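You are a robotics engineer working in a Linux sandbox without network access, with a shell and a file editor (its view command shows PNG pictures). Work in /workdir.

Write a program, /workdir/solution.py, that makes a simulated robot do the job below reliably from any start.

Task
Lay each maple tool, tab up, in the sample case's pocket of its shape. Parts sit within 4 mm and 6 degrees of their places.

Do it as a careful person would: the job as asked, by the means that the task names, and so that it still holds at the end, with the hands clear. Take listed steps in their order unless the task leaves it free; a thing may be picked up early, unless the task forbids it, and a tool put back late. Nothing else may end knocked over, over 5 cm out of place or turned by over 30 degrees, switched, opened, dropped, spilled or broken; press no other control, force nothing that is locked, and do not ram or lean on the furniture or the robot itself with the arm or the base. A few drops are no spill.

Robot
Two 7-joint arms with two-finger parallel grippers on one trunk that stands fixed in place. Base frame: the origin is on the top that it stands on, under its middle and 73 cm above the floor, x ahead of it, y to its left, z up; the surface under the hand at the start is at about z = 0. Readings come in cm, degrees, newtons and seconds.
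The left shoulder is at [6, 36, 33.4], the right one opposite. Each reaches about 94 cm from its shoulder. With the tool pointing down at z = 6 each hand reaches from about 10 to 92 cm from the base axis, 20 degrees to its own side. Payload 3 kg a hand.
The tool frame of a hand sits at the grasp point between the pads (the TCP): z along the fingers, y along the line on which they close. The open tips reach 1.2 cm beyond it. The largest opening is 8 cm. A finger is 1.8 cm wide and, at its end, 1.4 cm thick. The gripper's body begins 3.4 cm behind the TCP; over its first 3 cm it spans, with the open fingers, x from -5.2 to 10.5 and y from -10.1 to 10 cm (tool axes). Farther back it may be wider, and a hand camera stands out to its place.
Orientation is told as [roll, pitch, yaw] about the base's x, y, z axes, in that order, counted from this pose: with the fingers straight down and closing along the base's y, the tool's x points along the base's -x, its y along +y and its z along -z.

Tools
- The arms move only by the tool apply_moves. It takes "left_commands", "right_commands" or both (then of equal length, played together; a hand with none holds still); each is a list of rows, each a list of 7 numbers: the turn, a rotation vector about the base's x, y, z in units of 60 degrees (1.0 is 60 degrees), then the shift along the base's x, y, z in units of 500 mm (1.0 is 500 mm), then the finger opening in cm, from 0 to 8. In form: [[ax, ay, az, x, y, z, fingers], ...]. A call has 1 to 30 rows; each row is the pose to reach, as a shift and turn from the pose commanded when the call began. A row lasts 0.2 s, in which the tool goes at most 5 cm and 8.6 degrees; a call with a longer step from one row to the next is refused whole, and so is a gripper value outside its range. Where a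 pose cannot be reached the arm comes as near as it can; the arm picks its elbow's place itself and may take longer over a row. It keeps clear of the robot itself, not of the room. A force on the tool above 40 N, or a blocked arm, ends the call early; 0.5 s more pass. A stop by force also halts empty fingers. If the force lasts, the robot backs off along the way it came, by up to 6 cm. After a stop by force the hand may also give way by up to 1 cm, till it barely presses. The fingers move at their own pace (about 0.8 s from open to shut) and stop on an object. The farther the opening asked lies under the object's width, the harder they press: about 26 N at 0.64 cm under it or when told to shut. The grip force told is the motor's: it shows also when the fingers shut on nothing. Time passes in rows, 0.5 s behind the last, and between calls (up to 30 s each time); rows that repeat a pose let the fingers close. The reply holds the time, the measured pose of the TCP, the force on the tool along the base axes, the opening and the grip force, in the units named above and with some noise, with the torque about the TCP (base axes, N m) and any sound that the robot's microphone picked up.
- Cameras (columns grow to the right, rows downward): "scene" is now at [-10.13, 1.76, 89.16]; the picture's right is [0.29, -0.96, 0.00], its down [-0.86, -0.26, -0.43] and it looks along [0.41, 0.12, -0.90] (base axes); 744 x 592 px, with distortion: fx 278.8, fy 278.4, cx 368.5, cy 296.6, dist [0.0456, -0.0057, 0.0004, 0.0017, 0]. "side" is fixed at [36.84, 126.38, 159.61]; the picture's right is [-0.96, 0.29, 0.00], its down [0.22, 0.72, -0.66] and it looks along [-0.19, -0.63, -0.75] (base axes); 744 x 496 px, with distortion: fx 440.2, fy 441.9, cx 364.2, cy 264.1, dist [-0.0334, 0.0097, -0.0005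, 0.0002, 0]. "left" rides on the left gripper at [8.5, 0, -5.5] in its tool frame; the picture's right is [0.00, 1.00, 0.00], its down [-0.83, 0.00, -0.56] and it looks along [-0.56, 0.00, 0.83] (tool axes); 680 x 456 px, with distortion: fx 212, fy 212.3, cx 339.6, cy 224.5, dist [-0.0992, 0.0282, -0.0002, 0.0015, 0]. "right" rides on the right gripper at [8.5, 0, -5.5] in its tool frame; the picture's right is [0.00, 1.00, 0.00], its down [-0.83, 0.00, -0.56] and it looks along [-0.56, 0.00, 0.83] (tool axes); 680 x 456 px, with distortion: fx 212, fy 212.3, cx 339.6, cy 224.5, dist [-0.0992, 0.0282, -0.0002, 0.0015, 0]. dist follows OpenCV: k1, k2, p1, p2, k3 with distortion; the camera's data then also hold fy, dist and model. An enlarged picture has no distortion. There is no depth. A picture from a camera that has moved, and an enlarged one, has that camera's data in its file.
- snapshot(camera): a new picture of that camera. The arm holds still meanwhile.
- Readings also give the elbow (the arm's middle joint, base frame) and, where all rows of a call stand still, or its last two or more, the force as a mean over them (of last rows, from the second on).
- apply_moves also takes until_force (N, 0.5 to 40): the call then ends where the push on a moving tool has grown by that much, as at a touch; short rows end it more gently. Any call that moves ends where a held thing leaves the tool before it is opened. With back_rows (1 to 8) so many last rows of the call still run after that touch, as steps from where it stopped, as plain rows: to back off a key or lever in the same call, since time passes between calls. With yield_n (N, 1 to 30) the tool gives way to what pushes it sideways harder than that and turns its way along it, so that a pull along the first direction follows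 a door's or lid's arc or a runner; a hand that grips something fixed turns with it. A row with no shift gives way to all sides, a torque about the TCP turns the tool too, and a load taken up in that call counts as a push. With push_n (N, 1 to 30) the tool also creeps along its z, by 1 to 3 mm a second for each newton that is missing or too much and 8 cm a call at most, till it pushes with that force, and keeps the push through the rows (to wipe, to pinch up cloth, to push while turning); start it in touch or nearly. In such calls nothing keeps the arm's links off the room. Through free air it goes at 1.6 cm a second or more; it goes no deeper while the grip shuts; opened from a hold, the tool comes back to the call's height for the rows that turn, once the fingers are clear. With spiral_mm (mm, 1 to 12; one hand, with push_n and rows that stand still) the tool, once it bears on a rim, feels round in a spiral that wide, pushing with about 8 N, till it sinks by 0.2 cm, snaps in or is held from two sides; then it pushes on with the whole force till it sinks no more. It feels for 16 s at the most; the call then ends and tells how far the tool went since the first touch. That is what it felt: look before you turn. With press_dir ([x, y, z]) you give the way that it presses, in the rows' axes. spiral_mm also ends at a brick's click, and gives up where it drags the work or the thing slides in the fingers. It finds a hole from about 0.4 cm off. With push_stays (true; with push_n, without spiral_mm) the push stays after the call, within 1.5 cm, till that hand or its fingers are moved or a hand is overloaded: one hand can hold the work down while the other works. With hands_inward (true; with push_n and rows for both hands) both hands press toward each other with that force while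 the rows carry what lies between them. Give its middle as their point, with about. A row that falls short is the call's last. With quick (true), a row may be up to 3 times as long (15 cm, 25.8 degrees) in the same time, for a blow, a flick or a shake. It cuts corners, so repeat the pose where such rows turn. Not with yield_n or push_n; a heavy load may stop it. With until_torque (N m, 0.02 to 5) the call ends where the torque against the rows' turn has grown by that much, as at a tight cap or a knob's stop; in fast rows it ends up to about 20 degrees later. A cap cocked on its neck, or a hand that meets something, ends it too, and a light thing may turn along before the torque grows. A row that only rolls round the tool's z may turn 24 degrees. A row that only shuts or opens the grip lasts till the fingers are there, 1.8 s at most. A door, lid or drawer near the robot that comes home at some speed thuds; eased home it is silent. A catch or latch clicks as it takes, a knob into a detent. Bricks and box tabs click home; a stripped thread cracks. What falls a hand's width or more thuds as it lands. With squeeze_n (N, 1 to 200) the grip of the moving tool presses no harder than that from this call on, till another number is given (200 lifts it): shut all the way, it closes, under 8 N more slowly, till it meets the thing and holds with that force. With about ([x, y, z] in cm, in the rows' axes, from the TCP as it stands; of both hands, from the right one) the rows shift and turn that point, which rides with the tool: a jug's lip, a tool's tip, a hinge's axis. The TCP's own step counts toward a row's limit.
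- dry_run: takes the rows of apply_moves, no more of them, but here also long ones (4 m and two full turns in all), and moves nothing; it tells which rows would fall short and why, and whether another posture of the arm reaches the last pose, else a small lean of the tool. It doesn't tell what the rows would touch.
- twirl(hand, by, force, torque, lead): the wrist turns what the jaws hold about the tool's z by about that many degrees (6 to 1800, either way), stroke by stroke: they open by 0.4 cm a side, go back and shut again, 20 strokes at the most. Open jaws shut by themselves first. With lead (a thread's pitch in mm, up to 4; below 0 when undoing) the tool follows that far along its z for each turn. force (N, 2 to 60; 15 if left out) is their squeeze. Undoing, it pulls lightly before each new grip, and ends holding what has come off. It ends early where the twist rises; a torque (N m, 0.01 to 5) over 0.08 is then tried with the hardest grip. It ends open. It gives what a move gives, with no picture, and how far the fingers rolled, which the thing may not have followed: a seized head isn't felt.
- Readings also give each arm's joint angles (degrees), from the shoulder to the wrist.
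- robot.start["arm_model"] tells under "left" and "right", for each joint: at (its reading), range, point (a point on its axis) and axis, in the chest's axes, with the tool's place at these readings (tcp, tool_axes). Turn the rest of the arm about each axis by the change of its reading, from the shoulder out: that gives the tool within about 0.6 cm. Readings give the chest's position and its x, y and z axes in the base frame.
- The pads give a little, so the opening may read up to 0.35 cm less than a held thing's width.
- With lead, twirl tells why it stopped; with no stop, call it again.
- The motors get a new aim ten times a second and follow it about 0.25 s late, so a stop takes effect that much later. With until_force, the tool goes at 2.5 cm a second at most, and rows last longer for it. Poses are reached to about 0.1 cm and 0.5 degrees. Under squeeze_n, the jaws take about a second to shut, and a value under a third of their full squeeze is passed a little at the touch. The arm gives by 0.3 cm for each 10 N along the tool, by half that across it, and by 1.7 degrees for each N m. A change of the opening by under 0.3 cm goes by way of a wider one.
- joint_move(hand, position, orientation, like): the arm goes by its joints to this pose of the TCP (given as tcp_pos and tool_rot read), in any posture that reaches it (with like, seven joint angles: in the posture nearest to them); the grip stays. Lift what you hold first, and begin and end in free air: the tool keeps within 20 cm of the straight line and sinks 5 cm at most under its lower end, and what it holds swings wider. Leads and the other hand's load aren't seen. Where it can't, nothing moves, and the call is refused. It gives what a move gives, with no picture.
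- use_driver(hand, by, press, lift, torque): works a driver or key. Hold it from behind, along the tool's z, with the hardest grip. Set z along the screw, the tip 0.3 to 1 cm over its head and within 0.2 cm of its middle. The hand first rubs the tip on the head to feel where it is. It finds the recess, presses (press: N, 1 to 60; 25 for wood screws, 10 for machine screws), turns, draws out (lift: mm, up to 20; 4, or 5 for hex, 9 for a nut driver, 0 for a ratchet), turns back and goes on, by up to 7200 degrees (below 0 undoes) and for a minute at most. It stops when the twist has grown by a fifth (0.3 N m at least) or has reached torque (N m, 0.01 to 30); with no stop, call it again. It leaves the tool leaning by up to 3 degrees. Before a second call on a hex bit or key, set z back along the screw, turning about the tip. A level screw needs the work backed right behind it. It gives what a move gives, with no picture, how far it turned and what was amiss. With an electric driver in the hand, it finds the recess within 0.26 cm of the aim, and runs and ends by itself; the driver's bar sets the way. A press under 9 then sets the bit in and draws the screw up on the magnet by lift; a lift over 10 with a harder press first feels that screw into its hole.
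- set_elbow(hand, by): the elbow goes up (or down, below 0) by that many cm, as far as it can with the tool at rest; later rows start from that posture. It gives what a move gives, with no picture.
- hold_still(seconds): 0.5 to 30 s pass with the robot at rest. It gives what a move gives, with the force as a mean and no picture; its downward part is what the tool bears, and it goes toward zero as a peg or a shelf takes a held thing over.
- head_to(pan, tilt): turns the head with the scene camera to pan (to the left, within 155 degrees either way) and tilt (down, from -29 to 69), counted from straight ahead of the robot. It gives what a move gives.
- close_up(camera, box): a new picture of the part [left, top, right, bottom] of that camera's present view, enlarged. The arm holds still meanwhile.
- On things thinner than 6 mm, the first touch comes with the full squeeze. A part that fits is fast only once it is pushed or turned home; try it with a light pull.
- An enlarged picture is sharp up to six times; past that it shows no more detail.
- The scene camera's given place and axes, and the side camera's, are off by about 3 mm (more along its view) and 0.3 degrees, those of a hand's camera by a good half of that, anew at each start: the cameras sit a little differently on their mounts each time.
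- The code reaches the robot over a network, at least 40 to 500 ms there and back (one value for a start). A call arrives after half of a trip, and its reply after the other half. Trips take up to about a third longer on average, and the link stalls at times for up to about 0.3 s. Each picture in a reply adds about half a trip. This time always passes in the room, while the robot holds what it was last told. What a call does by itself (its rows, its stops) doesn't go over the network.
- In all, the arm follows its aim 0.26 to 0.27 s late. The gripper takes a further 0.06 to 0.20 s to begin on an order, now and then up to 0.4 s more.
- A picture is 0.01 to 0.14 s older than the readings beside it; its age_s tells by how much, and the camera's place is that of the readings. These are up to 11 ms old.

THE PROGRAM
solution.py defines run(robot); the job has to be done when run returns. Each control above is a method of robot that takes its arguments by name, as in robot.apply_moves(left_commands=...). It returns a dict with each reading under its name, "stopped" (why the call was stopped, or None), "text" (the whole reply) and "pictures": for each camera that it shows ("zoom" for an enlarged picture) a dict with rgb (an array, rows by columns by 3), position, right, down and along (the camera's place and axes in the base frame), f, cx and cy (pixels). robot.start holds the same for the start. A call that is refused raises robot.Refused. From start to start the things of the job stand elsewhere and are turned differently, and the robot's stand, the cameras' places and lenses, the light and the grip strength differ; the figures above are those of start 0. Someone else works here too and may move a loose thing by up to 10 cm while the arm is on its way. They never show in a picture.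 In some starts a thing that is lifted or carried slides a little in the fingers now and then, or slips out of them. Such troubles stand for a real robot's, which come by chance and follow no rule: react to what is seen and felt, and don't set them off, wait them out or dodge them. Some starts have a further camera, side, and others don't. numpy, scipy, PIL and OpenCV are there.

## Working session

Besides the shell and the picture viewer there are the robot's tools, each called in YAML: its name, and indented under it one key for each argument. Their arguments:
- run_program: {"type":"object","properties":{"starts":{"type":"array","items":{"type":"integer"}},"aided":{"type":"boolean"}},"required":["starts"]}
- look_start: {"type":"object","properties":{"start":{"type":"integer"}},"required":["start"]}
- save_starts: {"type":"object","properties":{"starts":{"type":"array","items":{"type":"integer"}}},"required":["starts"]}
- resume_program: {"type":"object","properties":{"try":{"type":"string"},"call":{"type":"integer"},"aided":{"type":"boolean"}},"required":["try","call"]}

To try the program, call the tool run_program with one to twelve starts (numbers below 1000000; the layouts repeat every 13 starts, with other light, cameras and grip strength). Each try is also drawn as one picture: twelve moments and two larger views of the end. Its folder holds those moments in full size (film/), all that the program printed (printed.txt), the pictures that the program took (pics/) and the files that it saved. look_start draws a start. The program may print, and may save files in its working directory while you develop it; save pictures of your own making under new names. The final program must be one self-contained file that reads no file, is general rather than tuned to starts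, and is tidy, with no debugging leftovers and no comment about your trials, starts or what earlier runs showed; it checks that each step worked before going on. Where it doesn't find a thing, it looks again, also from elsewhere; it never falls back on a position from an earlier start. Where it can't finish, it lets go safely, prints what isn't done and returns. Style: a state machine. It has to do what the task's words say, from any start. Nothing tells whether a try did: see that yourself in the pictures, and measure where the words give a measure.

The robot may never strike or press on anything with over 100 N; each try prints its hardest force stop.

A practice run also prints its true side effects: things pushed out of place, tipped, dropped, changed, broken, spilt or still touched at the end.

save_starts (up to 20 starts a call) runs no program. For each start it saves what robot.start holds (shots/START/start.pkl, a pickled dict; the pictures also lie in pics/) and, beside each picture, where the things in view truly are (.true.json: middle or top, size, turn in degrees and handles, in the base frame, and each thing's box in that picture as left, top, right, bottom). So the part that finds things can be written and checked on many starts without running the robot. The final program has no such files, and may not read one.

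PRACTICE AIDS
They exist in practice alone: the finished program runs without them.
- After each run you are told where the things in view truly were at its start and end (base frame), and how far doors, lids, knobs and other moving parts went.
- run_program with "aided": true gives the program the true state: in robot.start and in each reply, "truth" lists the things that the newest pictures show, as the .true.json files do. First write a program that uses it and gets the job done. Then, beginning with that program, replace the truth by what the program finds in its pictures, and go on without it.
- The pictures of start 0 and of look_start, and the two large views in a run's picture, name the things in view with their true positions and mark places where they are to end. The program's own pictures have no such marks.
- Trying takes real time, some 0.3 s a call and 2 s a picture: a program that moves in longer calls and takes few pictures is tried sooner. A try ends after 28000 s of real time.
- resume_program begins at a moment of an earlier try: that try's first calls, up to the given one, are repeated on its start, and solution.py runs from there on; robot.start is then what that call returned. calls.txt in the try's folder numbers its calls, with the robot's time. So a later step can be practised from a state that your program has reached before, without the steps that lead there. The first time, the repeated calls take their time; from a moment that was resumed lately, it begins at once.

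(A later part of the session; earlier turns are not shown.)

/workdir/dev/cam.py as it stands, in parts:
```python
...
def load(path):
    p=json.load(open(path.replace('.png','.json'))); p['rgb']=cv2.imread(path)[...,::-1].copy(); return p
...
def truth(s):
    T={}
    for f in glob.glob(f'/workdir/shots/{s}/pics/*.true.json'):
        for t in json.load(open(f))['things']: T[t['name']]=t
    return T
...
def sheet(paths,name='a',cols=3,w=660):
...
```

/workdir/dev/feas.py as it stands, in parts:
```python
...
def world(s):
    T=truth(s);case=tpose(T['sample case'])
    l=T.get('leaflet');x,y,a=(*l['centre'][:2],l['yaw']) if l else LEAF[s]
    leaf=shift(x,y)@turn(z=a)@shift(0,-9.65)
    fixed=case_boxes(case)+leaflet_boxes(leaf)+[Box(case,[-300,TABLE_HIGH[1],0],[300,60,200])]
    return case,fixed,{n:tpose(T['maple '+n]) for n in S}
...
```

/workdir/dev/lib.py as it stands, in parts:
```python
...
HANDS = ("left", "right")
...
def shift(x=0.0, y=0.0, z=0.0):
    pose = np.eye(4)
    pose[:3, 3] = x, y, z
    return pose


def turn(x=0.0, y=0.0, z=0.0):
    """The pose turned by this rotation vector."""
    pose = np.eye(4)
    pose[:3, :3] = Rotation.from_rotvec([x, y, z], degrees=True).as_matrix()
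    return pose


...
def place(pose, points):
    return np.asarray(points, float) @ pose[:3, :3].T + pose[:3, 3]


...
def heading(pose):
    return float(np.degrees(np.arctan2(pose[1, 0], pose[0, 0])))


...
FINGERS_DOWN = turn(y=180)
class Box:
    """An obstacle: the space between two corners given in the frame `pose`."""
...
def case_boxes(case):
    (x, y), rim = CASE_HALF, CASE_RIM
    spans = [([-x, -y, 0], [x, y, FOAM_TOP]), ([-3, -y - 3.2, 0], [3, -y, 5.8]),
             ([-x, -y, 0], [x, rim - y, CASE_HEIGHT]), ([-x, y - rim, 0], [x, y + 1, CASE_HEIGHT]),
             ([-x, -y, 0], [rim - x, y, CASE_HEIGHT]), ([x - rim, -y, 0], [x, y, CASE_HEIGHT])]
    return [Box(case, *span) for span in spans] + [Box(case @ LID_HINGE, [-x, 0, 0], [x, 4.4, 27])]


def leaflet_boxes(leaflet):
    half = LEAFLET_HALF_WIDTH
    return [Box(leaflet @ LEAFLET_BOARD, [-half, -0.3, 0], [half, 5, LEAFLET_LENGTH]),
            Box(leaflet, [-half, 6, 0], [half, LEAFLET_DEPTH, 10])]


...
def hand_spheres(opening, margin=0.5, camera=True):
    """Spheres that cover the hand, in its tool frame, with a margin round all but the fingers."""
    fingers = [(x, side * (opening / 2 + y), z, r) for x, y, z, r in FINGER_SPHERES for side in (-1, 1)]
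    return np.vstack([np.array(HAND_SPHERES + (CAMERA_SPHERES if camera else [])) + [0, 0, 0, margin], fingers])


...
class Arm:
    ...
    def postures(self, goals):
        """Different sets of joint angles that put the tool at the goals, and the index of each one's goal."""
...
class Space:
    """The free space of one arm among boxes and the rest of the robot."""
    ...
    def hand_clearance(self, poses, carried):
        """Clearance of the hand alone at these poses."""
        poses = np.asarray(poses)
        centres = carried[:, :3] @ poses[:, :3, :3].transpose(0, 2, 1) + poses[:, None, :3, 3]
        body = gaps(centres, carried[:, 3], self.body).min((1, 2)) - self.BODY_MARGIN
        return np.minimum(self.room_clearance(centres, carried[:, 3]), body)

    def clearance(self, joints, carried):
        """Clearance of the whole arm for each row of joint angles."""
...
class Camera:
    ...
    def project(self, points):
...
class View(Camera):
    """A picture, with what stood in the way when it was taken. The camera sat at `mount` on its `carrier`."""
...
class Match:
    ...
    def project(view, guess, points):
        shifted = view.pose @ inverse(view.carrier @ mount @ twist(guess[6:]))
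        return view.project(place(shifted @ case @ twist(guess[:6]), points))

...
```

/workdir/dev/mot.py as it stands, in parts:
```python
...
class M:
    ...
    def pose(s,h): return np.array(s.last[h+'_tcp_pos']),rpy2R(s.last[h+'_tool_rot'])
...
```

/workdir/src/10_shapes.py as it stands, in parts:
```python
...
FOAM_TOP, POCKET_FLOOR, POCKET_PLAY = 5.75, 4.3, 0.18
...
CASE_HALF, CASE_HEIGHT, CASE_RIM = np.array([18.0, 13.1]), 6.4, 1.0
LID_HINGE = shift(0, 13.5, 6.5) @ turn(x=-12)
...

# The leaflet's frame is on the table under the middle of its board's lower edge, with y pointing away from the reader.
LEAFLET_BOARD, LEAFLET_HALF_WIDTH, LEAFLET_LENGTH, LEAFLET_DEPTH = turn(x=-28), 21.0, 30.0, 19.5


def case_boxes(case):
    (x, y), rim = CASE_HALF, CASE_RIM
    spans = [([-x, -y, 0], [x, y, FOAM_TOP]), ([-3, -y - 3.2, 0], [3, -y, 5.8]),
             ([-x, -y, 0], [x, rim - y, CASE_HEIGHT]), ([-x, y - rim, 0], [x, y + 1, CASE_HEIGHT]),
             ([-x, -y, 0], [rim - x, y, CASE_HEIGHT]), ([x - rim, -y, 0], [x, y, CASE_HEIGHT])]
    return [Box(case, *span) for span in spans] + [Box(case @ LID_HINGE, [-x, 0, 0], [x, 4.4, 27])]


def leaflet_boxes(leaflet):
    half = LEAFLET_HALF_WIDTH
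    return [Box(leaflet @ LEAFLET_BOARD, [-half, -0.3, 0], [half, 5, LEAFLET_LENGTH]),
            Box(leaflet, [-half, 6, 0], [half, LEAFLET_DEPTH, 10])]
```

```bash
cd /workdir; cat dev/feas.py dev/cam.py dev/spy.py dev/tfit.py dev/build.py; cat solution.py | head -80; ls shots/1; cat shots/1/pics/*scene*.true.json | head -60
```

```text
from cam import *
from lib import *
import time,sys
np.set_printoptions(precision=1,suppress=True,linewidth=150)
S={s.name:s for s in SHAPES}
def tpose(t): return shift(*t['centre'][:2])@turn(z=t['yaw'])
LEAF={0:(64,-25,-90),3:(64,-35,-90),4:(64,-45,-90),5:(59,-50,-90),8:(64,-45,-90),9:(64,-45,-90),11:(64,-45,-90)}
def world(s):
    T=truth(s);case=tpose(T['sample case'])
    l=T.get('leaflet');x,y,a=(*l['centre'][:2],l['yaw']) if l else LEAF[s]
    leaf=shift(x,y)@turn(z=a)@shift(0,-9.65)
    fixed=case_boxes(case)+leaflet_boxes(leaf)+[Box(case,[-300,TABLE_HIGH[1],0],[300,60,200])]
    return case,fixed,{n:tpose(T['maple '+n]) for n in S}
if __name__=='__main__':
  rng=np.random.default_rng(0)
  for s in map(int,sys.argv[1:]):
    case,fixed,poses=world(s)
    for sh in SHAPES:
        t0=time.time()
        boxes=fixed+[b for n,p in poses.items() if n!=sh.name for b in S[n].boxes(p)]
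        spaces={h:Space(h,boxes) for h in HANDS}
        p=poses[sh.name];G=grasps(sh)
        picks=reach_options(spaces,G,p,STANDOFF,PICK_PLAY)
        opts=[];np_=0
        for x in sh.seats:
            puts=reach_options(spaces,G,case@x,hover_height(case@x),RELEASE_PLAY);np_+=len(puts)
            opts+=transfers(sh,picks,puts,case@x)
        t1=time.time()
        tr=best_transfer(spaces,opts,rng)
        tm=(round(t1-t0,1),round(time.time()-t1,1))
        if not picks:
            pk=reach_options(spaces,grasps(sh,(-15,15,-30,30,-45,45)),p,STANDOFF,PICK_PLAY)
            print(s,sh.name,p[:2,3],round(heading(p)),'NO PICK; skewed',sorted((round(g.cost,1),h) for h,g in pk)[:4])
        elif tr is None: print(s,sh.name,p[:2,3],round(heading(p)),'NONE; picks',len(picks),'puts',np_,'opts',len(opts),tm)
        elif tr.cost>4: print(s,sh.name,p[:2,3],round(heading(p)),tr.hand,round(tr.grasp.cost,1),round(tr.cost,1),tr.posture,np_,tm)
        poses[sh.name]=case@sh.seats[0]
import numpy as np, cv2, json, pickle, glob
class Cam:
    def __init__(s,p):
        s.rgb=p.get('rgb'); s.pos=np.array(p['position'],float)
        R=np.array([p['right'],p['down'],p['along']],float); u,_,vt=np.linalg.svd(R); s.R=u@vt
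        s.fx=p['f']; s.fy=p.get('fy',p['f']); s.cx=p['cx']; s.cy=p['cy']; s.dist=np.array(p.get('dist',[0]*5),float)
    def project(s,P):
        c=(np.asarray(P,float)-s.pos)@s.R.T
        z=np.maximum(c[...,2],1e-3); x=c[...,0]/z; y=c[...,1]/z
        k1,k2,p1,p2,k3=s.dist; r2=np.minimum(x*x+y*y,4.5); g=1+r2*(k1+r2*(k2+r2*k3))
        xd=x*g+2*p1*x*y+p2*(r2+2*x*x); yd=y*g+p1*(r2+2*y*y)+2*p2*x*y
        return np.stack([s.fx*xd+s.cx,s.fy*yd+s.cy],-1)
    def rays(s,uv):
        uv=np.asarray(uv,float); K=np.array([[s.fx,0,s.cx],[0,s.fy,s.cy],[0,0,1]])
        n=cv2.undistortPointsIter(uv.reshape(-1,1,2),K,s.dist,None,None,(3,40,1e-9)).reshape(uv.shape)
        return np.concatenate([n,np.ones(n.shape[:-1]+(1,))],-1)@s.R
    def onz(s,uv,z):
        d=s.rays(uv); return s.pos+d*((z-s.pos[2])/d[...,2])[...,None]
    def rect(s,x0,x1,y0,y1,z,res):
        xs=np.arange(x1,x0,-res); ys=np.arange(y1,y0,-res)
        X,Y=np.meshgrid(xs,ys,indexing='ij'); uv=s.project(np.stack([X,Y,np.full_like(X,z)],-1)).astype('f4')
        return cv2.remap(s.rgb,uv[...,0],uv[...,1],cv2.INTER_CUBIC)
def load(path):
    p=json.load(open(path.replace('.png','.json'))); p['rgb']=cv2.imread(path)[...,::-1].copy(); return p
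def start(s): return pickle.load(open(f'/workdir/shots/{s}/start.pkl','rb'))
def truth(s):
    T={}
    for f in glob.glob(f'/workdir/shots/{s}/pics/*.true.json'):
        for t in json.load(open(f))['things']: T[t['name']]=t
    return T
def save(n,im): cv2.imwrite('/workdir/v/'+n+'.png',np.ascontiguousarray(im[...,::-1]) if im.ndim==3 else im)
def sheet(paths,name='a',cols=3,w=660):
    ims=[]
    for p in paths:
        im=cv2.imread(p)[...,::-1] if isinstance(p,str) else p
        if im.ndim==2: im=np.dstack([im]*3)
        im=cv2.resize(im,(w,int(im.shape[0]*w/im.shape[1])),interpolation=cv2.INTER_AREA if w<im.shape[1] else cv2.INTER_CUBIC)
        if isinstance(p,str): cv2.putText(im,p.split('/')[-1],(5,18),0,0.55,(255,255,0),1)
        ims.append(im)
    rows=[]
    for i in range(0,len(ims),cols):
        r=ims[i:i+cols]; h=max(x.shape[0] for x in r); o=np.zeros((h,w*cols,3),'u1')
        for j,x in enumerate(r): o[:x.shape[0],j*w:(j+1)*w]=x
        rows.append(o)
    save(name,np.vstack(rows))
import itertools
def wire(im,c,centre,half,R=np.eye(3),k=1,col=(255,0,0)):
    S=np.array(list(itertools.product((-1,1),repeat=3)));P=np.array(centre)+(S*half)@np.array(R).T
    for i in range(8):
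        for j in range(i):
            if np.abs(S[i]-S[j]).sum()==2:
                L=P[i]+np.linspace(0,1,12)[:,None]*(P[j]-P[i])
                if ((L-c.pos)@c.R[2]).min()>1: cv2.polylines(im,[((c.project(L)+.5)*k*16-8).astype('i4')],False,col,1,cv2.LINE_AA,4)
def tri(obs):
    A=np.zeros((3,3));b=np.zeros(3)
    for c,uv in obs:
        d=c.rays(np.array(uv,float));d/=np.linalg.norm(d);Mx=np.eye(3)-np.outer(d,d);A+=Mx;b+=Mx@c.pos
    return np.linalg.solve(A,b)
import pickle,numpy as np,time
class Spy:
    """dev wrapper: logs calls, keeps pictures and truth"""
    def __init__(s,link):
        s._l=link;s.Refused=link.Refused;s.start=link.start;s.f=open('log.txt','w');s.T={};s.n=0;s.pics=[];s._u(link.start)
    def _u(s,r):
        for t in r.get('truth',[]): s.T[t['name']]=t
    def note(s,*a): print('   #',*a,file=s.f,flush=True)
    def __getattr__(s,name):
        fn=getattr(s._l,name)
        def call(**k):
            h=k.get('hand') or k.get('camera') or ('left' if 'left_commands' in k else 'right')
            a={}
            for x,v in k.items():
                if x.endswith('commands'): a['rows']=len(v);a['last']=(np.array(v[-1])*[60,60,60,50,50,50,1]).round(2).tolist()
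                elif x not in('hand','camera'): a[x]=np.round(v,1).tolist()
            try: r=fn(**k)
            except s.Refused as e:
                print('REFUSED',name,h,a,e,file=s.f,flush=True);raise
            if name=='dry_run': print('dry',h,a,r['text'][:300].replace('\n','|'),file=s.f,flush=True);return r
            s.n+=1;s._u(r)
            o=[r.get(h+x) for x in('_tcp_pos','_tool_rot','_joint angles','_gripper_width','_force')] if h in('left','right') else []
            extra=[l for l in r['text'].split('\n') if l and not l.startswith(('left_','right_','t:','chest','head pan'))] if name not in('snapshot','close_up') else ''
            print(s.n,r.get('t'),name,h,a,'->',*o,r.get('stopped') or '',extra or '',file=s.f,flush=True)
            return r
        return call
from calib import *
import lib,time
x,pk=pickle.load(open('calib.pkl','rb'))
MOUNT={h:CAMERA_MOUNT for h in HANDS}
def mkview(o): return View(o['pic'],o['tcp'],MOUNT[o['hand']])
CASE=shift(32.5,0)@turn(z=-90)
for h in HANDS:
    c,MOUNT[h],a=fit_case([mkview(o) for o in out if o['tag'].startswith('case') and o['hand']==h],CASE,spread=np.array([2,2,1,1e-3,1e-3,5]),mount_spread=MOUNT_SPREAD*3,reaches=(0.9,0.7,.45,.3,.2,.2))
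    print(h,(inverse(CASE)@c)[:3,3],heading(c),a)
S={s.name:s for s in SHAPES}
def tpose(t): return shift(*t['centre'][:2])@turn(z=t['yaw'])
def overlay(v,sh,pose,k=1,all=False):
    im=cv2.resize(v.rgb.astype('u1'),None,fx=k,fy=k,interpolation=cv2.INTER_CUBIC)
    pts,n,seen=silhouette(v,sh,pose)
    if all:
        for p in v.project(place(pose,sh.edge_points)): cv2.circle(im,tuple((((p+.5)*k-.5)*16).astype(int)),12,(0,0,255),-1,cv2.LINE_AA,4)
    for p,s in zip(v.project(place(pose,pts)),seen): cv2.circle(im,tuple((((p+.5)*k-.5)*16).astype(int)),20,(255,0,0) if s else (0,255,0),-1,cv2.LINE_AA,4)
    return im
if __name__=='__main__':
    ims=[]
    for n,sh in S.items():
        vs=[mkview(o) for o in out if o['tag']=='maple '+n];t=T['maple '+n]
        t0=time.time();m=fit_shape(vs,sh,tpose(t));dt=time.time()-t0
        print(n,m.pose[:2,3]-t['centre'][:2],round(heading(m.pose)-t['yaw'],1),round(m.agreement,2),round(m.seen,2),round(dt,2))
        for v in vs:
            m1=fit_shape([v],sh,tpose(t));print('    ',m1.pose[:2,3]-m.pose[:2,3],round(heading(m1.pose)-heading(m.pose),1),round(m1.agreement,2))
        ims+=[overlay(v,sh,m.pose,all=True) for v in vs[:2]]
    sheet(ims[:12],'a',3,660);sheet(ims[12:],'b',3,660)
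import glob,sys
def text(): return ''.join(open(f).read() for f in sorted(glob.glob('/workdir/src/*.py')))
if __name__=='__main__':
    open('/workdir/dev/lib.py','w').write(text())
    if len(sys.argv)>1: open('/workdir/solution.py','w').write(text())
import sys,pickle,time; sys.path.insert(0,'/workdir/dev')
from lib import *
from spy import Spy
np.set_printoptions(precision=2,suppress=True,linewidth=150)
def tpose(t): return shift(*t['centre'][:2])@turn(z=t['yaw'])
def run(link):
    link=Spy(link);R=Robot(link);T=link.T;out=[];rng=R.rng
    case=tpose(T['sample case'])
    fixed=case_boxes(case)+[Box(case,[-300,TABLE_HIGH[1],0],[300,60,200]),Box(case,[12,19,0],[70,45,27]),Box(np.eye(4),[-20,-90,0],[80,90,3.5])]
    for h in HANDS: R.travel(h,PARKED,fixed,hand_spheres(8))
    h='right';R.set_jaws(h,3);HS=hand_spheres(3,0)
    def jm(q):
        link.note('cl',R.space(h,[]).clearance(np.array(q,float),HS))
        return R.follow_route(h,[R.joints(h),np.array(q,float)])
    for j4 in (150,160,164,166,168,170,172): jm([-60,-20,0,j4,0,40,0])
    for j4 in (164,166,168,170,172): jm([-60,-10,0,j4,0,20,0])
    jm([-60,-20,0,150,0,40,0])
    for j6 in (10,0,-10,-20,-28): jm([-60,-20,0,150,0,j6,0])
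    jm([-60,-20,0,150,0,40,0])
    for j7 in (100,110,114,117,-190,-200,-204,-207): jm([-60,-20,0,150,0,40,j7])
    jm([-60,-20,0,150,0,40,0])
    for p,rot in (([42,-30,12],(0,0,0)),([30,10,20],(0,-20,0))):
        J,_=ARMS[h].postures((shift(*p)@turn(*rot)@FINGERS_DOWN)[None]);j=J[strain(J).argmin()]
        R.travel(h,j,fixed,hand_spheres(3))
        goal=ARMS[h].tcp(j)
        for d in ([0,0,0],[.2,0,0],[.2,0,0],[.2,.2,0],[.2,.2,0],[.2,.2,-2],[.2,.2,-2],[.2,.3,-2],[.2,.3,-2]):
            R.glide(h,[nudged(goal,np.array(d))]);link.note(*difference(nudged(goal,np.array(d)),R.tcp(h)))
        R.call('hold_still',seconds=2)
        for i in range(70):
            kind=i%3 if p[1]>0 else 1+i%2
            c=[np.array([6,36.]),np.array([6,-36.]),np.array([2,0.])][kind]
            for _ in range(200):
                a=np.radians(rng.uniform(-110,110));d=np.array([np.cos(a),np.sin(a),0]);z=rng.uniform(3,10)
                lean=rng.uniform(-30,50)
                P=lambda r:shift(*(np.r_[c,z]+r*d))@turn(z=yaw)@FINGERS_DOWN@turn(y=lean)
                yaw=rng.uniform(0,360)
                rs=np.arange(26,4,-1.)
                poses=between(R.tcp(h),P(rs[0]),8)+[P(r) for r in rs[1:]]
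                dense=rows_between(R.tcp(h),poses[:8],3)
                tr,g=ARMS[h].follow(R.joints(h),dense)
                sp=Space(h,[],R.joints('left'))
                if not g[0] or sp.clearance(tr[0],HS).min()<0.5: continue
                t2,_=ARMS[h].follow(tr[0,-1],poses[8:]);cl=sp.clearance(t2[0],HS)
                k=np.argmax(cl<-1)
                if k>0 and ARMS[h].follow(tr[0,-1],poses[8:8+k])[1][0]: break
            else: continue
            r=link.dry_run(**R.rows(h,poses));out.append(dict(kind=kind,poses=poses,q=t2[0],text=r['text'],r={k:v for k,v in r.items() if k!='pictures'},cl=cl,left=R.joints('left')))
    pickle.dump(out,open('out.pkl','wb'))
pics
start.pkl
{"time_s": 0.0, "things": [{"name": "maple open spanner", "centre": [21.9, -36.6, 1.8], "size": [15.2, 3.8, 3.5], "yaw": 150.0, "tilt": 0, "foot_top_z": [0.0, 3.5], "box": [426, 275, 439, 314]}, {"name": "maple mallet", "centre": [4.6, 20.1, 1.8], "size": [13.4, 5.4, 3.5], "yaw": -108.0, "tilt": 0, "foot_top_z": [0.0, 3.5], "box": [262, 385, 308, 405]}, {"name": "maple stubby driver", "centre": [11.6, -50.9, 1.8], "size": [13.0, 2.4, 3.5], "yaw": -120.0, "tilt": 0, "foot_top_z": [0.0, 3.5]}, {"name": "maple tape measure", "centre": [18.7, 29.6, 1.8], "size": [5.1, 4.2, 3.5], "yaw": 45.0, "tilt": 0, "foot_top_z": [0.0, 3.5], "box": [241, 352, 256, 369]}, {"name": "maple pliers", "centre": [35.6, -40.7, 1.8], "size": [12.6, 4.3, 3.5], "yaw": -93.0, "tilt": 0, "foot_top_z": [0.0, 3.5], "box": [410, 254, 443, 269]}, {"name": "maple ring spanner", "centre": [19.5, 16.9, 1.8], "size": [12.5, 3.1, 3.5], "yaw": -31.0, "tilt": 0, "foot_top_z": [0.0, 3.5], "box": [276, 328, 295, 366]}, {"name": "maple plumb bob", "centre": [35.0, 33.4, 1.8], "size": [7.3, 1.9, 3.5], "yaw": 85.0, "tilt": 0, "foot_top_z":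 [0.0, 3.5], "box": [218, 314, 241, 323]}, {"name": "maple dusting brush", "centre": [52.8, -25.3, 1.8], "size": [11.0, 2.1, 3.5], "yaw": -55.0, "tilt": 0, "foot_top_z": [0.0, 3.5]}, {"name": "maple magnifier", "centre": [36.8, -59.6, 1.8], "size": [10.1, 4.6, 3.5], "yaw": -59.0, "tilt": 0, "foot_top_z": [0.0, 3.5], "box": [460, 234, 480, 255]}, {"name": "maple clamp", "centre": [14.2, -3.1, 1.8], "size": [7.0, 5.0, 3.5], "yaw": 96.0, "tilt": 0, "foot_top_z": [0.0, 3.5], "box": [337, 332, 361, 351]}, {"name": "maple try square", "centre": [41.9, 14.9, 1.8], "size": [10.0, 5.4, 3.5], "yaw": -80.0, "tilt": 0, "foot_top_z": [0.0, 3.5], "box": [264, 275, 296, 292]}, {"name": "maple angle key", "centre": [24.1, -51.1, 1.8], "size": [8.3, 3.0, 3.5], "yaw": -123.0, "tilt": 0, "foot_top_z": [0.0, 3.5], "box": [455, 272, 463, 276]}, {"name": "maple pocket level", "centre": [59.0, -4.4, 1.8], "size": [7.6, 2.0, 3.5], "yaw": -92.0, "tilt": 0, "foot_top_z": [0.0, 3.5]}, {"name": "sample case lid", "centre": [51.9, -10.0, 18.5], "handles": [[55.7, -10.0, 17.6]], "moves": "turns", "axis": [0.0, 1.0, 0.0], "pivot": [46.0, -10.0, 6.5], "now": 102.0, "shut_open": [0.0, 102.0], "box": [263, 164, 388, 264]}, {"name": "leaflet", "centre": [64.4, -53.7, 13.3], "size": [42.0, 19.3, 26.5], "yaw": -93.0, "tilt": 0, "foot_top_z": [0.0, 26.5], "box": [381, 125, 484, 226]}, {"name": "sample case", "centre": [32.5, -10.0, 3.2], "size": [36.0, 26.2, 6.4], "yaw": -90.0, "tilt": 0, "foot_top_z": [0.0, 6.4], "box": [292, 239, 414, 336]}]}
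```

View /workdir/start0/pics/000_scene.png

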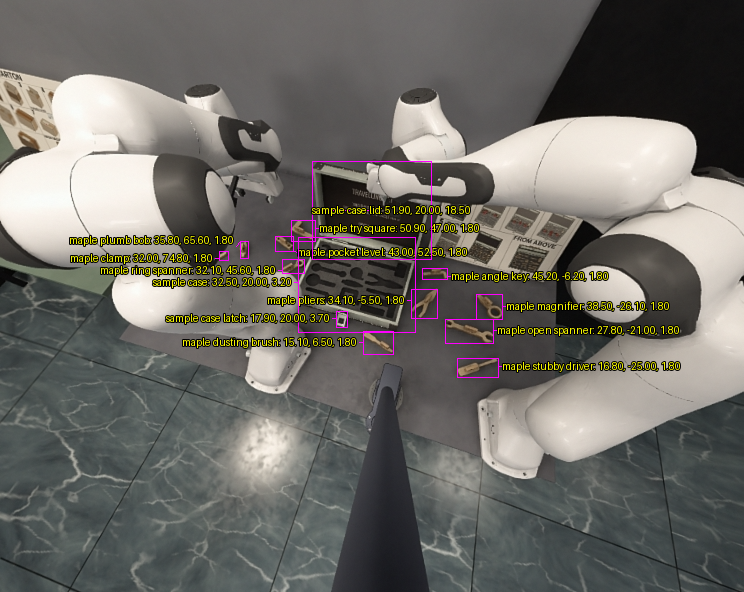

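```bash
cd /workdir/dev; cat > geo.py <<'E'
from cam import *
from lib import *
np.set_printoptions(precision=2,suppress=True,linewidth=150)
out=pickle.load(open('/workdir/runs/008_start9/out.pkl','rb'))
def V(i):
    o=out[i];return View(o['pic'],o['carrier'],o['mount'])
def gam(v,g=0.6): return (255*(np.clip(v.rgb,0,255)/255)**g).astype('u1')
def wbox(im,v,b,k=1,col=(255,0,0)):
    S=np.array(list(itertools.product((-1,1),repeat=3)));P=place(b.pose,S*b.half)
    for i in range(8):
        for j in range(i):
            if np.abs(S[i]-S[j]).sum()==2:
                L=P[i]+np.linspace(0,1,24)[:,None]*(P[j]-P[i])
                loc=(L-v.eye)@v.pose[:3,:3];ok=(loc[:,2]>1)&(np.hypot(loc[:,0],loc[:,1])<2.1*loc[:,2])
                if ok.sum()>1: cv2.polylines(im,[((v.project(L[ok])+.5)*k*16-8).astype('i4')],False,col,1,cv2.LINE_AA,4)
def tpose(t): return shift(*t['centre'][:2])@turn(z=t['yaw'])
if __name__=='__main__':
    T={}
    for o in out:
        tr=o['truth']
        T.update(tr if isinstance(tr,dict) else {t['name']:t for t in tr})
    print({k:v for k,v in T.items() if 'maple' not in k})
    case=tpose(T['sample case']);leaf=tpose(T['leaflet'])@shift(0,-9.65)
    ims=[]
    for i in range(7,13):
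        v=V(i);print(i,out[i]['tag'],v.eye)
        im=cv2.resize(gam(v),None,fx=1.5,fy=1.5,interpolation=cv2.INTER_CUBIC)
        for b in case_boxes(case)[6:]+leaflet_boxes(leaf): wbox(im,v,b,1.5)
        ims.append(im)
    sheet(ims,'a',2,1020)
E
python geo.py
```

```text
{'sample case lid': {'name': 'sample case lid', 'centre': [51.9, 0.0, 18.5], 'handles': [[55.7, 0.0, 17.6]], 'moves': 'turns', 'axis': [0.0, 1.0, 0.0], 'pivot': [46.0, 0.0, 6.5], 'now': 102.0, 'shut_open': [0.0, 102.0]}, 'sample case': {'name': 'sample case', 'centre': [32.5, 0.0, 3.2], 'size': [36.0, 26.2, 6.4], 'yaw': -90.0, 'tilt': 0, 'foot_top_z': [0.0, 6.4]}, 'sample case latch': {'name': 'sample case latch', 'centre': [17.9, 0.0, 3.7], 'handles': [[17.0, 0.0, 2.3]], 'moves': 'turns', 'axis': [0.0, -1.0, 0.0], 'pivot': [19.8, 0.0, 5.2], 'now': 125.0, 'shut_open': [0.0, 125.0]}, 'leaflet': {'name': 'leaflet', 'centre': [65.0, -42.1, 13.3], 'size': [42.0, 19.3, 26.5], 'yaw': -90.0, 'tilt': 0, 'foot_top_z': [0.0, 26.5]}}
7 lid [59.25 25.18 19.01]
8 lid [65.89 28.38 26.  ]
9 lid [59.62 28.72 27.57]
10 lid [65.05 20.99 16.61]
11 lid [59.15 12.85 46.41]
12 lid [61.74 19.24 25.16]
```

View /workdir/v/a.png

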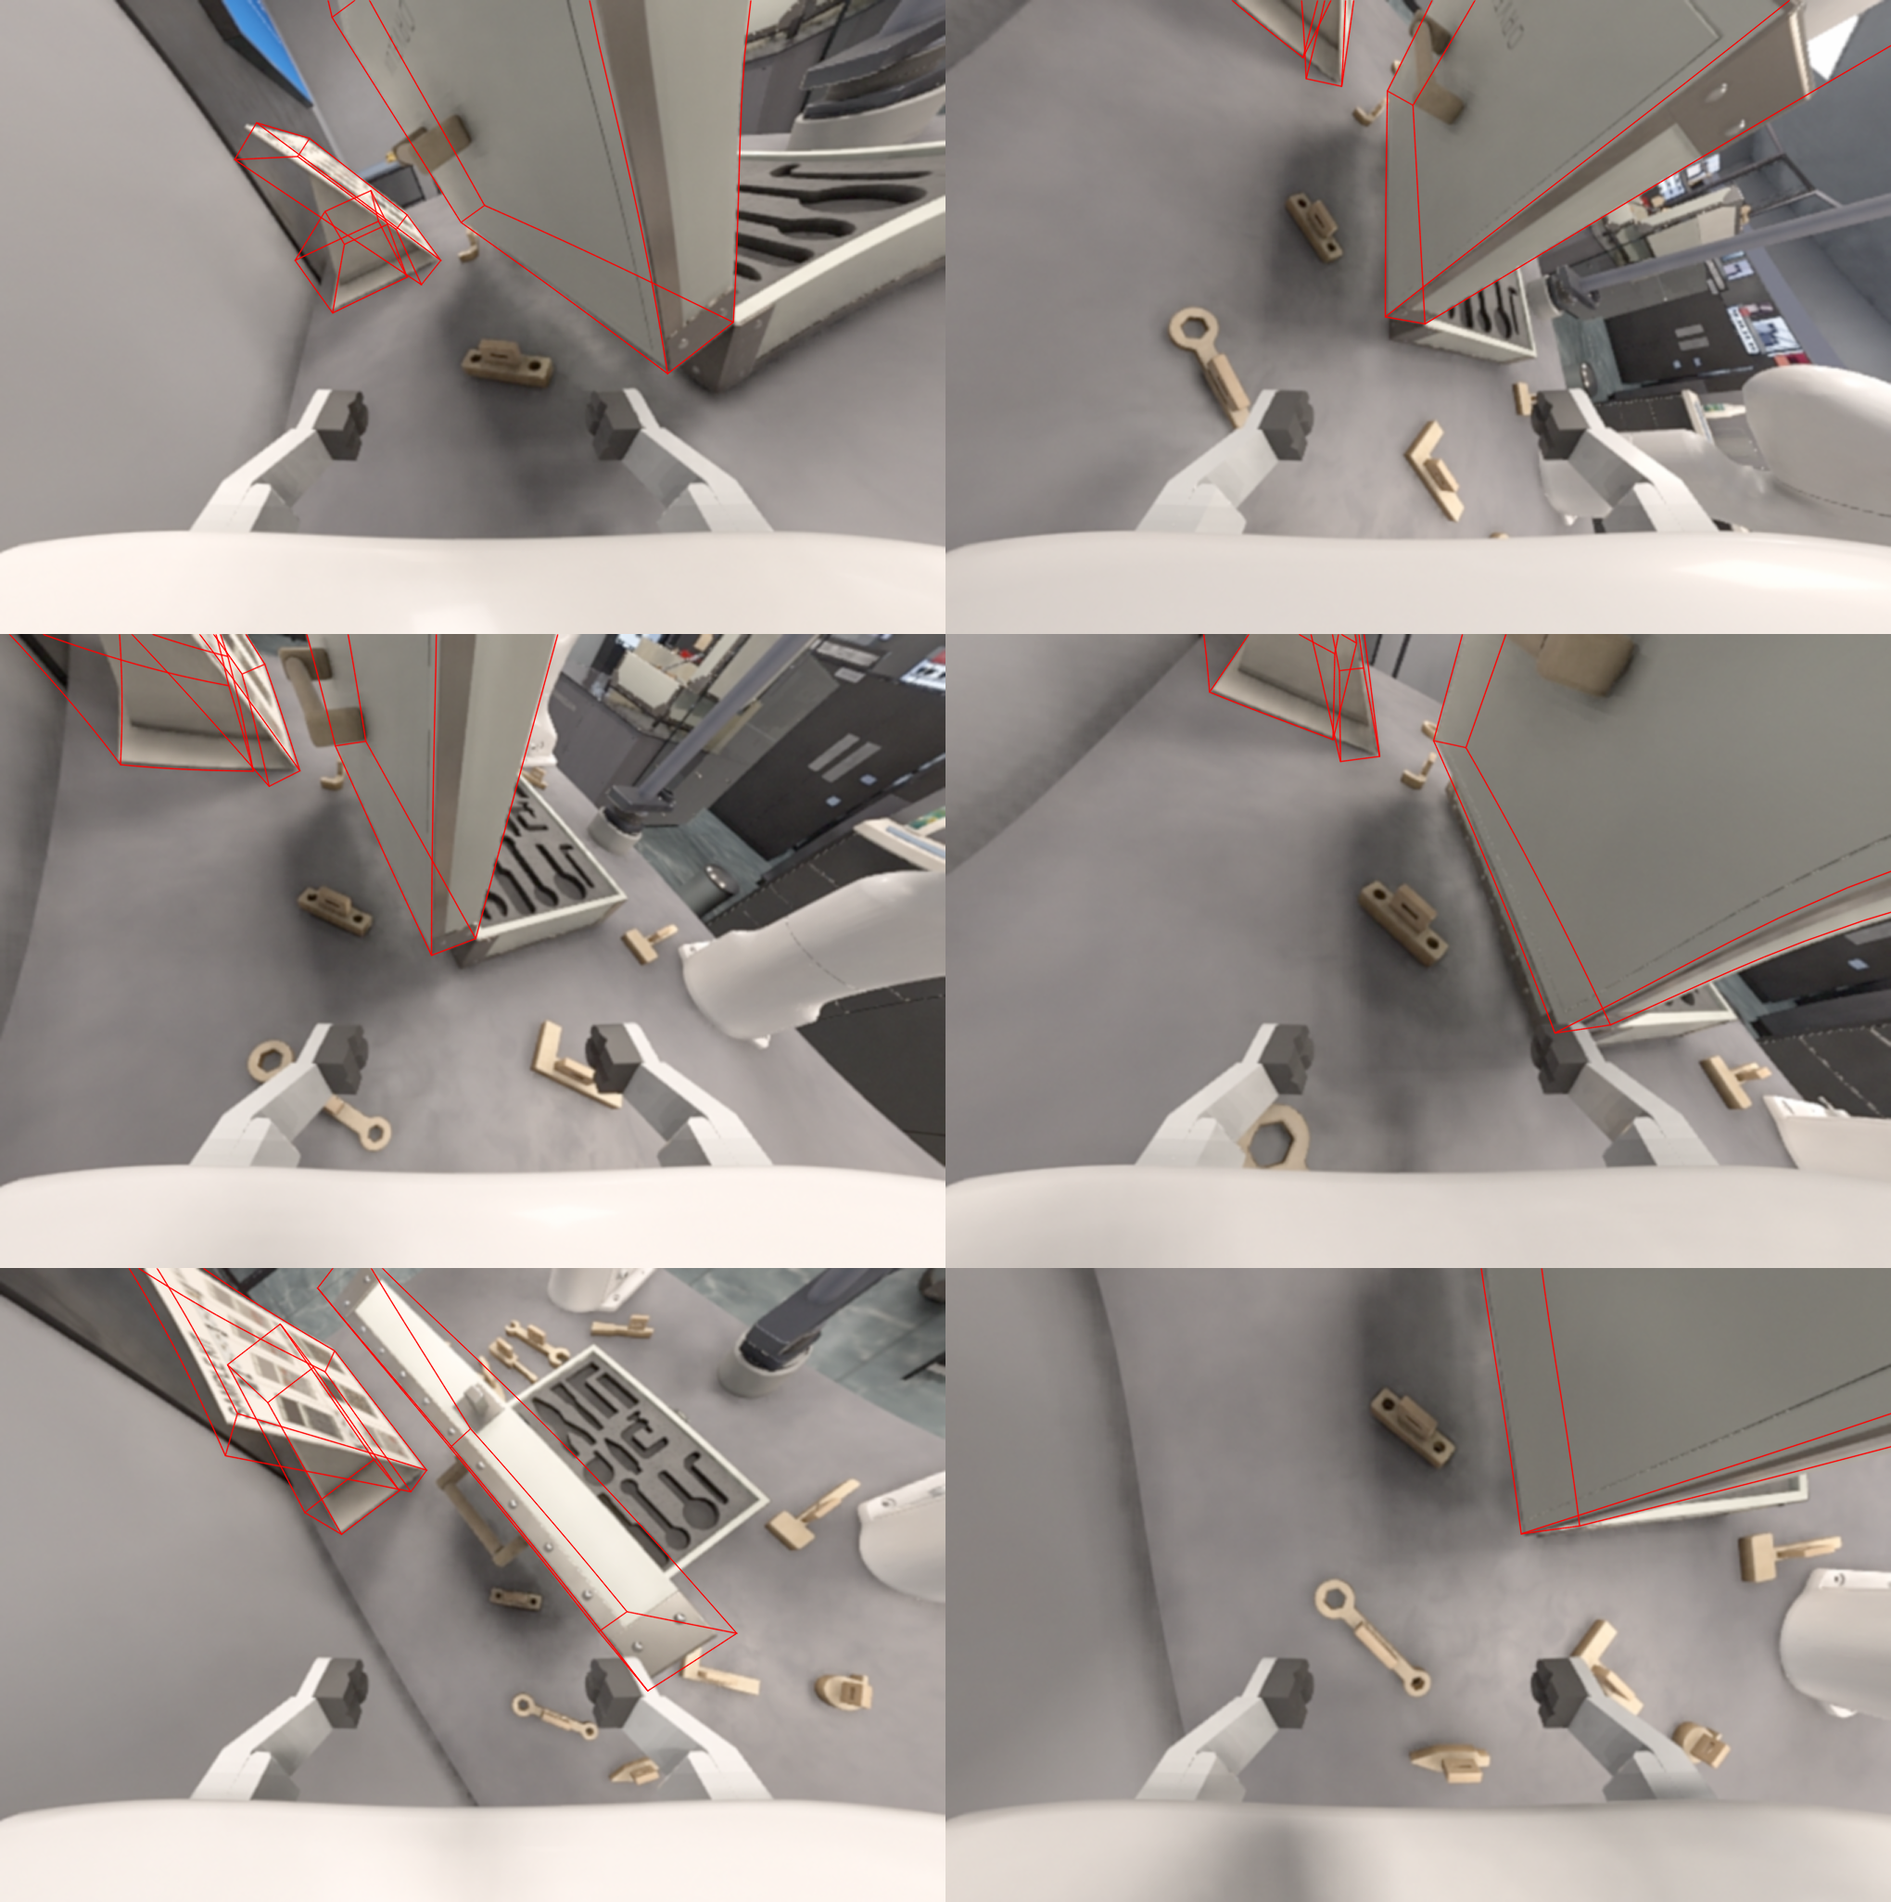

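```bash
cd /workdir/dev; cat > g2.py <<'E'
from geo import *
T={}
for o in out:
    tr=o['truth'];T.update(tr if isinstance(tr,dict) else {t['name']:t for t in tr})
case=tpose(T['sample case']);leaf=tpose(T['leaflet'])@shift(0,-9.65)
L=case@LID_HINGE
B=[Box(L,[-18.1,0,0],[18.1,4.4,26.7]),Box(L,[-5.8,4.4,11.6],[5.8,8.2,14.2]),Box(L,[-1.5,0,26.7],[1.5,2.5,27.5]),
 Box(leaf@LEAFLET_BOARD,[-21,-0.1,0],[21,0.5,30]),Box(leaf,[-21,0,0],[21,19.3,.5]),Box(leaf,[-16,8,0],[16,16,15])]
def crop(i,box,k):
    v=V(i);im=cv2.resize(gam(v),None,fx=k,fy=k,interpolation=cv2.INTER_CUBIC)
    for b in B: wbox(im,v,b,k)
    x0,y0,x1,y1=[int(a*k) for a in box];return im[y0:y1,x0:x1]
sheet([crop(7,(150,50,400,240),4),crop(9,(50,0,300,190),4),crop(11,(140,50,420,260),4),crop(8,(200,0,420,160),4)],'a',2,900)
E
python g2.py
```

```text
(no output)
```

View /workdir/v/a.png

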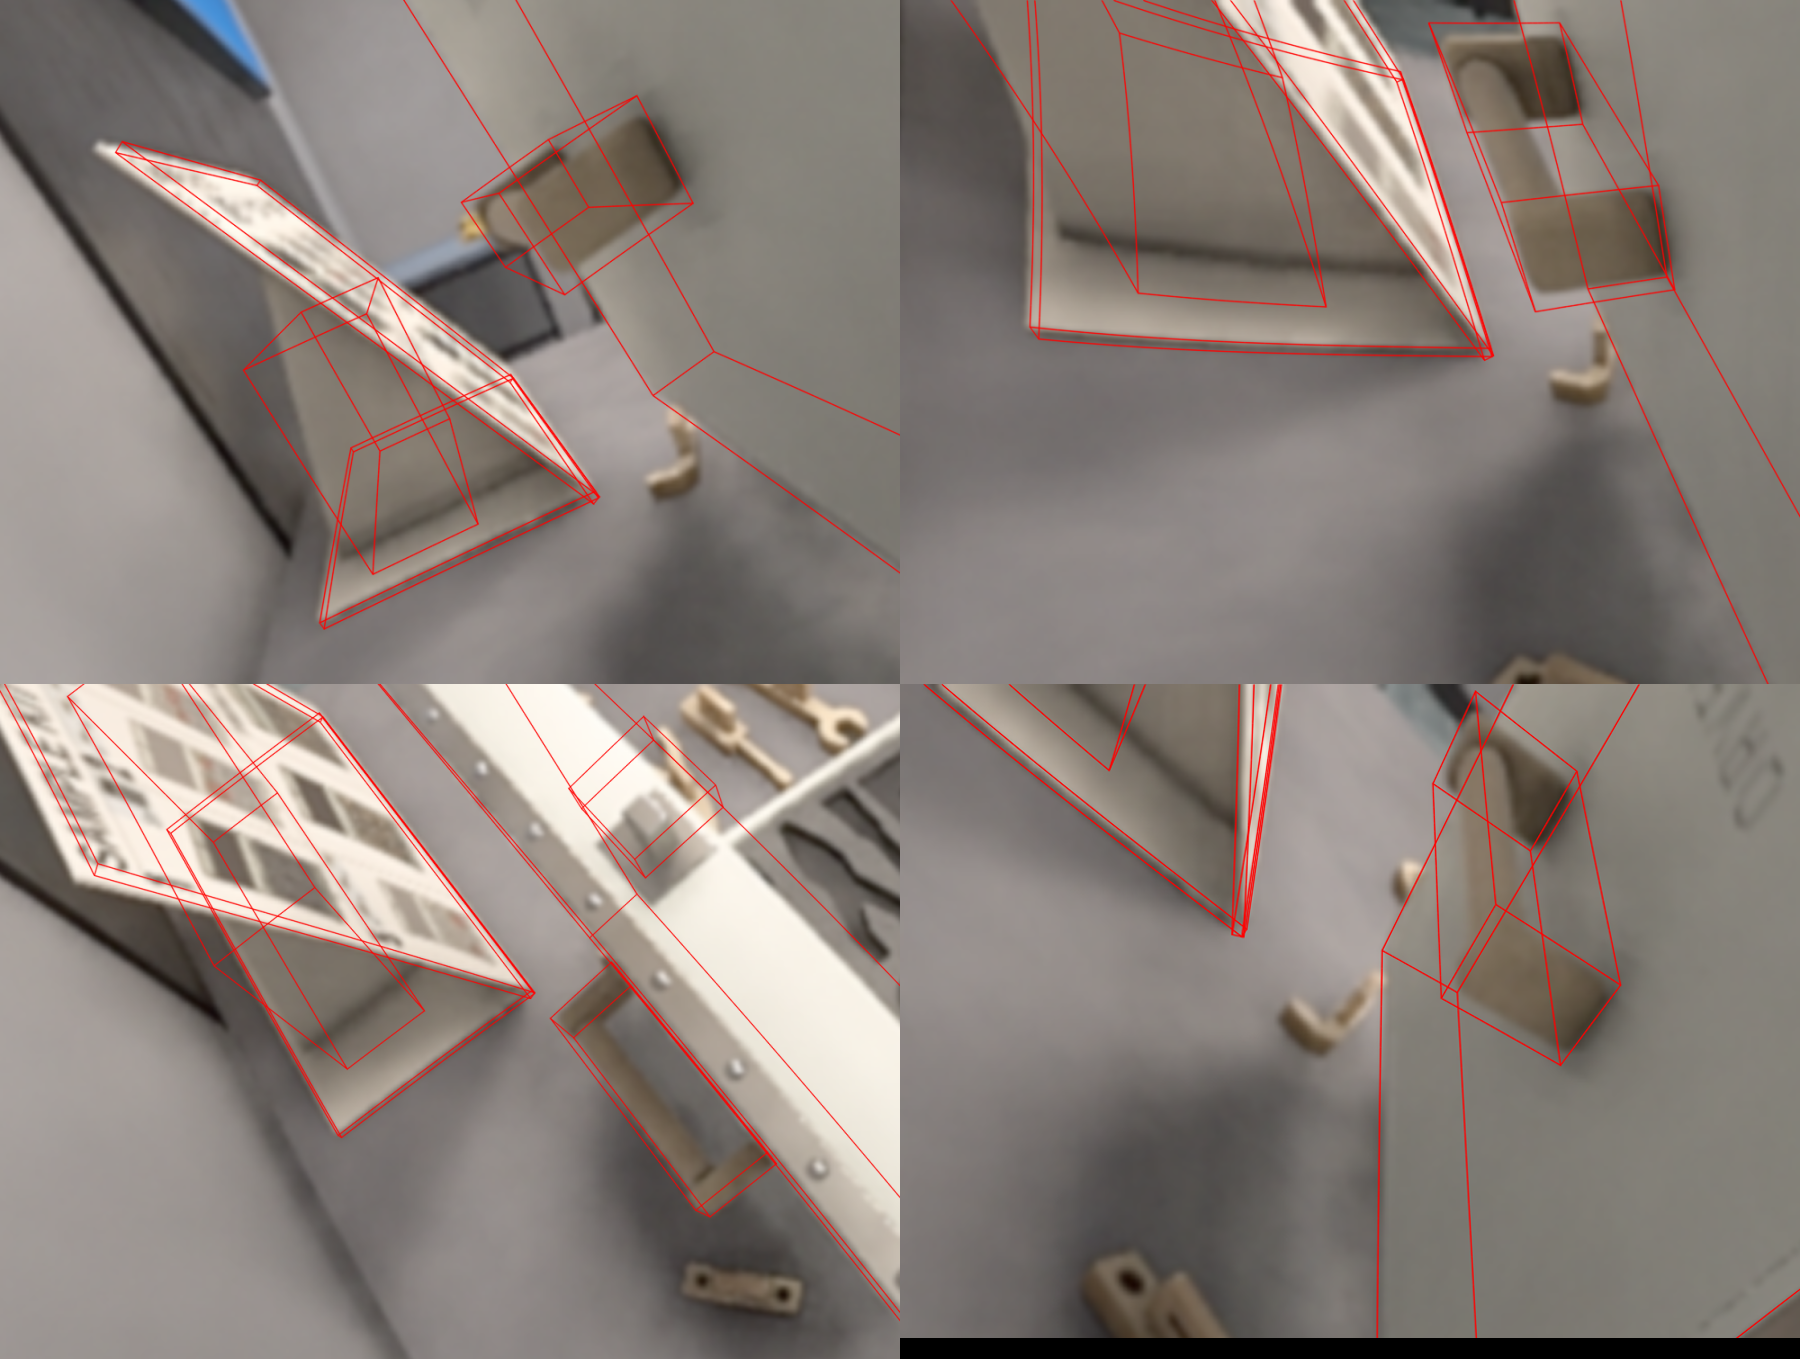

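```bash
cd /workdir/dev; python - <<'E'
import re
p='/workdir/src/10_shapes.py';s=open(p).read()
i=s.index("# The leaflet's frame is")
s=s[:i]+'''# The leaflet's frame is on the table under the middle of its board's lower edge, with y pointing away from the reader.
LEAFLET_BOARD, LEAFLET_HALF_WIDTH, LEAFLET_LENGTH, LEAFLET_DEPTH = turn(x=-30), 21.0, 30.6, 19.3


def case_boxes(case):
    """The foam, the latch, the four walls, the lid and its handle."""
    (x, y), rim = CASE_HALF, CASE_RIM
    base = [([-x, -y, 0], [x, y, FOAM_TOP]), ([-3, -y - 3.2, 0], [3, -y, 5.8]),
            ([-x, -y, 0], [x, rim - y, CASE_HEIGHT]), ([-x, y - rim, 0], [x, y + 1, CASE_HEIGHT]),
            ([-x, -y, 0], [rim - x, y, CASE_HEIGHT]), ([x - rim, -y, 0], [x, y, CASE_HEIGHT])]
    lid = [([-x, 0, 0], [x, 4.4, 26.8]), ([-5.8, 4.4, 11.6], [5.8, 8.2, 14.2])]
    return [Box(case, *span) for span in base] + [Box(case @ LID_HINGE, *span) for span in lid]


def leaflet_boxes(leaflet):
    """The board, the foot and the wedge between them."""
    half, board = LEAFLET_HALF_WIDTH, leaflet @ LEAFLET_BOARD
    return [Box(board, [-half, -0.1, 0], [half, 0.6, LEAFLET_LENGTH]),
            Box(leaflet, [-half, 0, 0], [half, LEAFLET_DEPTH, 0.6]),
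            Box(board, [-14, 0, 0], [14, 7, 28]), Box(leaflet, [-14, 8, 0], [14, LEAFLET_DEPTH, 13])]
'''
open(p,'w').write(s)
E
python build.py; sed -i 's/9:(64,-45,-90)/9:(65,-42.1,-90)/' feas.py
cat > hard.py <<'E'
from feas import *
HARD=[(1,'clamp'),(1,'dusting brush'),(1,'pocket level'),(7,'clamp'),(9,'pocket level'),(9,'angle key')]
NAMES=['foam','latch','w1','w2','w3','w4','lid','handle','board','foot','wedge1','wedge2','wall']
for s,n in HARD:
    case,fixed,poses=world(s);sh=S[n];p=poses[n]
    boxes=fixed
    print('==',s,n,p[:2,3],heading(p),'case',case[:2,3],truth(s).get('leaflet',{}).get('centre'))
    res=[]
    HS=hand_spheres(3,0.5)
    G=[(a,l) for a in range(0,360,10) for l in range(-50,61,10)]
    P=np.array([shift(*place(p,sh.tab)[:2],3.0)@turn(z=a)@FINGERS_DOWN@turn(y=l) for a,l in G])
    for h in HANDS:
        sp=Space(h,boxes);cl=sp.hand_clearance(P,HS[:-10])
        ok=np.flatnonzero(cl>0);J,ow=sp.arm.postures(P[ok]);c=sp.clearance(J,HS[:-10]) if len(J) else np.zeros(0)
        best={}
        for o,x in zip(ok[ow],c): best[o]=max(best.get(o,-9),x)
        f=lambda o:(round((G[o][0]-heading(p)+90)%180-90),G[o][0],G[o][1])
        print(h,'handfree',len(ok),'armfree',sorted([(f(o),round(x,1)) for o,x in best.items() if x>0],key=lambda t:min(abs(t[0][0]),abs(abs(t[0][0])-90)))[:14])
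E
python hard.py | sed 's/np.float64//g'
```

```text
== 1 clamp [14.2 -3.1] 96.00000000000001 case [ 32.5 -10. ] [64.4, -53.7, 13.3]
left handfree 0 armfree []
right handfree 0 armfree []
== 1 dusting brush [ 52.8 -25.3] -55.0 case [ 32.5 -10. ] [64.4, -53.7, 13.3]
left handfree 0 armfree []
right handfree 0 armfree []
== 1 pocket level [59.  -4.4] -92.0 case [ 32.5 -10. ] [64.4, -53.7, 13.3]
left handfree 52 armfree [((-28, 60, 60), (0.2))]
right handfree 52 armfree []
== 7 clamp [54.8 40. ] 113.0 case [32.5 20. ] [66.6, -24.8, 13.3]
left handfree 0 armfree []
right handfree 0 armfree []
== 9 pocket level [56.1  7.7] -46.0 case [32.5  0. ] None
left handfree 21 armfree []
right handfree 21 armfree []
== 9 angle key [ 50.  -19.5] 70.0 case [32.5  0. ] None
left handfree 0 armfree []
right handfree 0 armfree []
```

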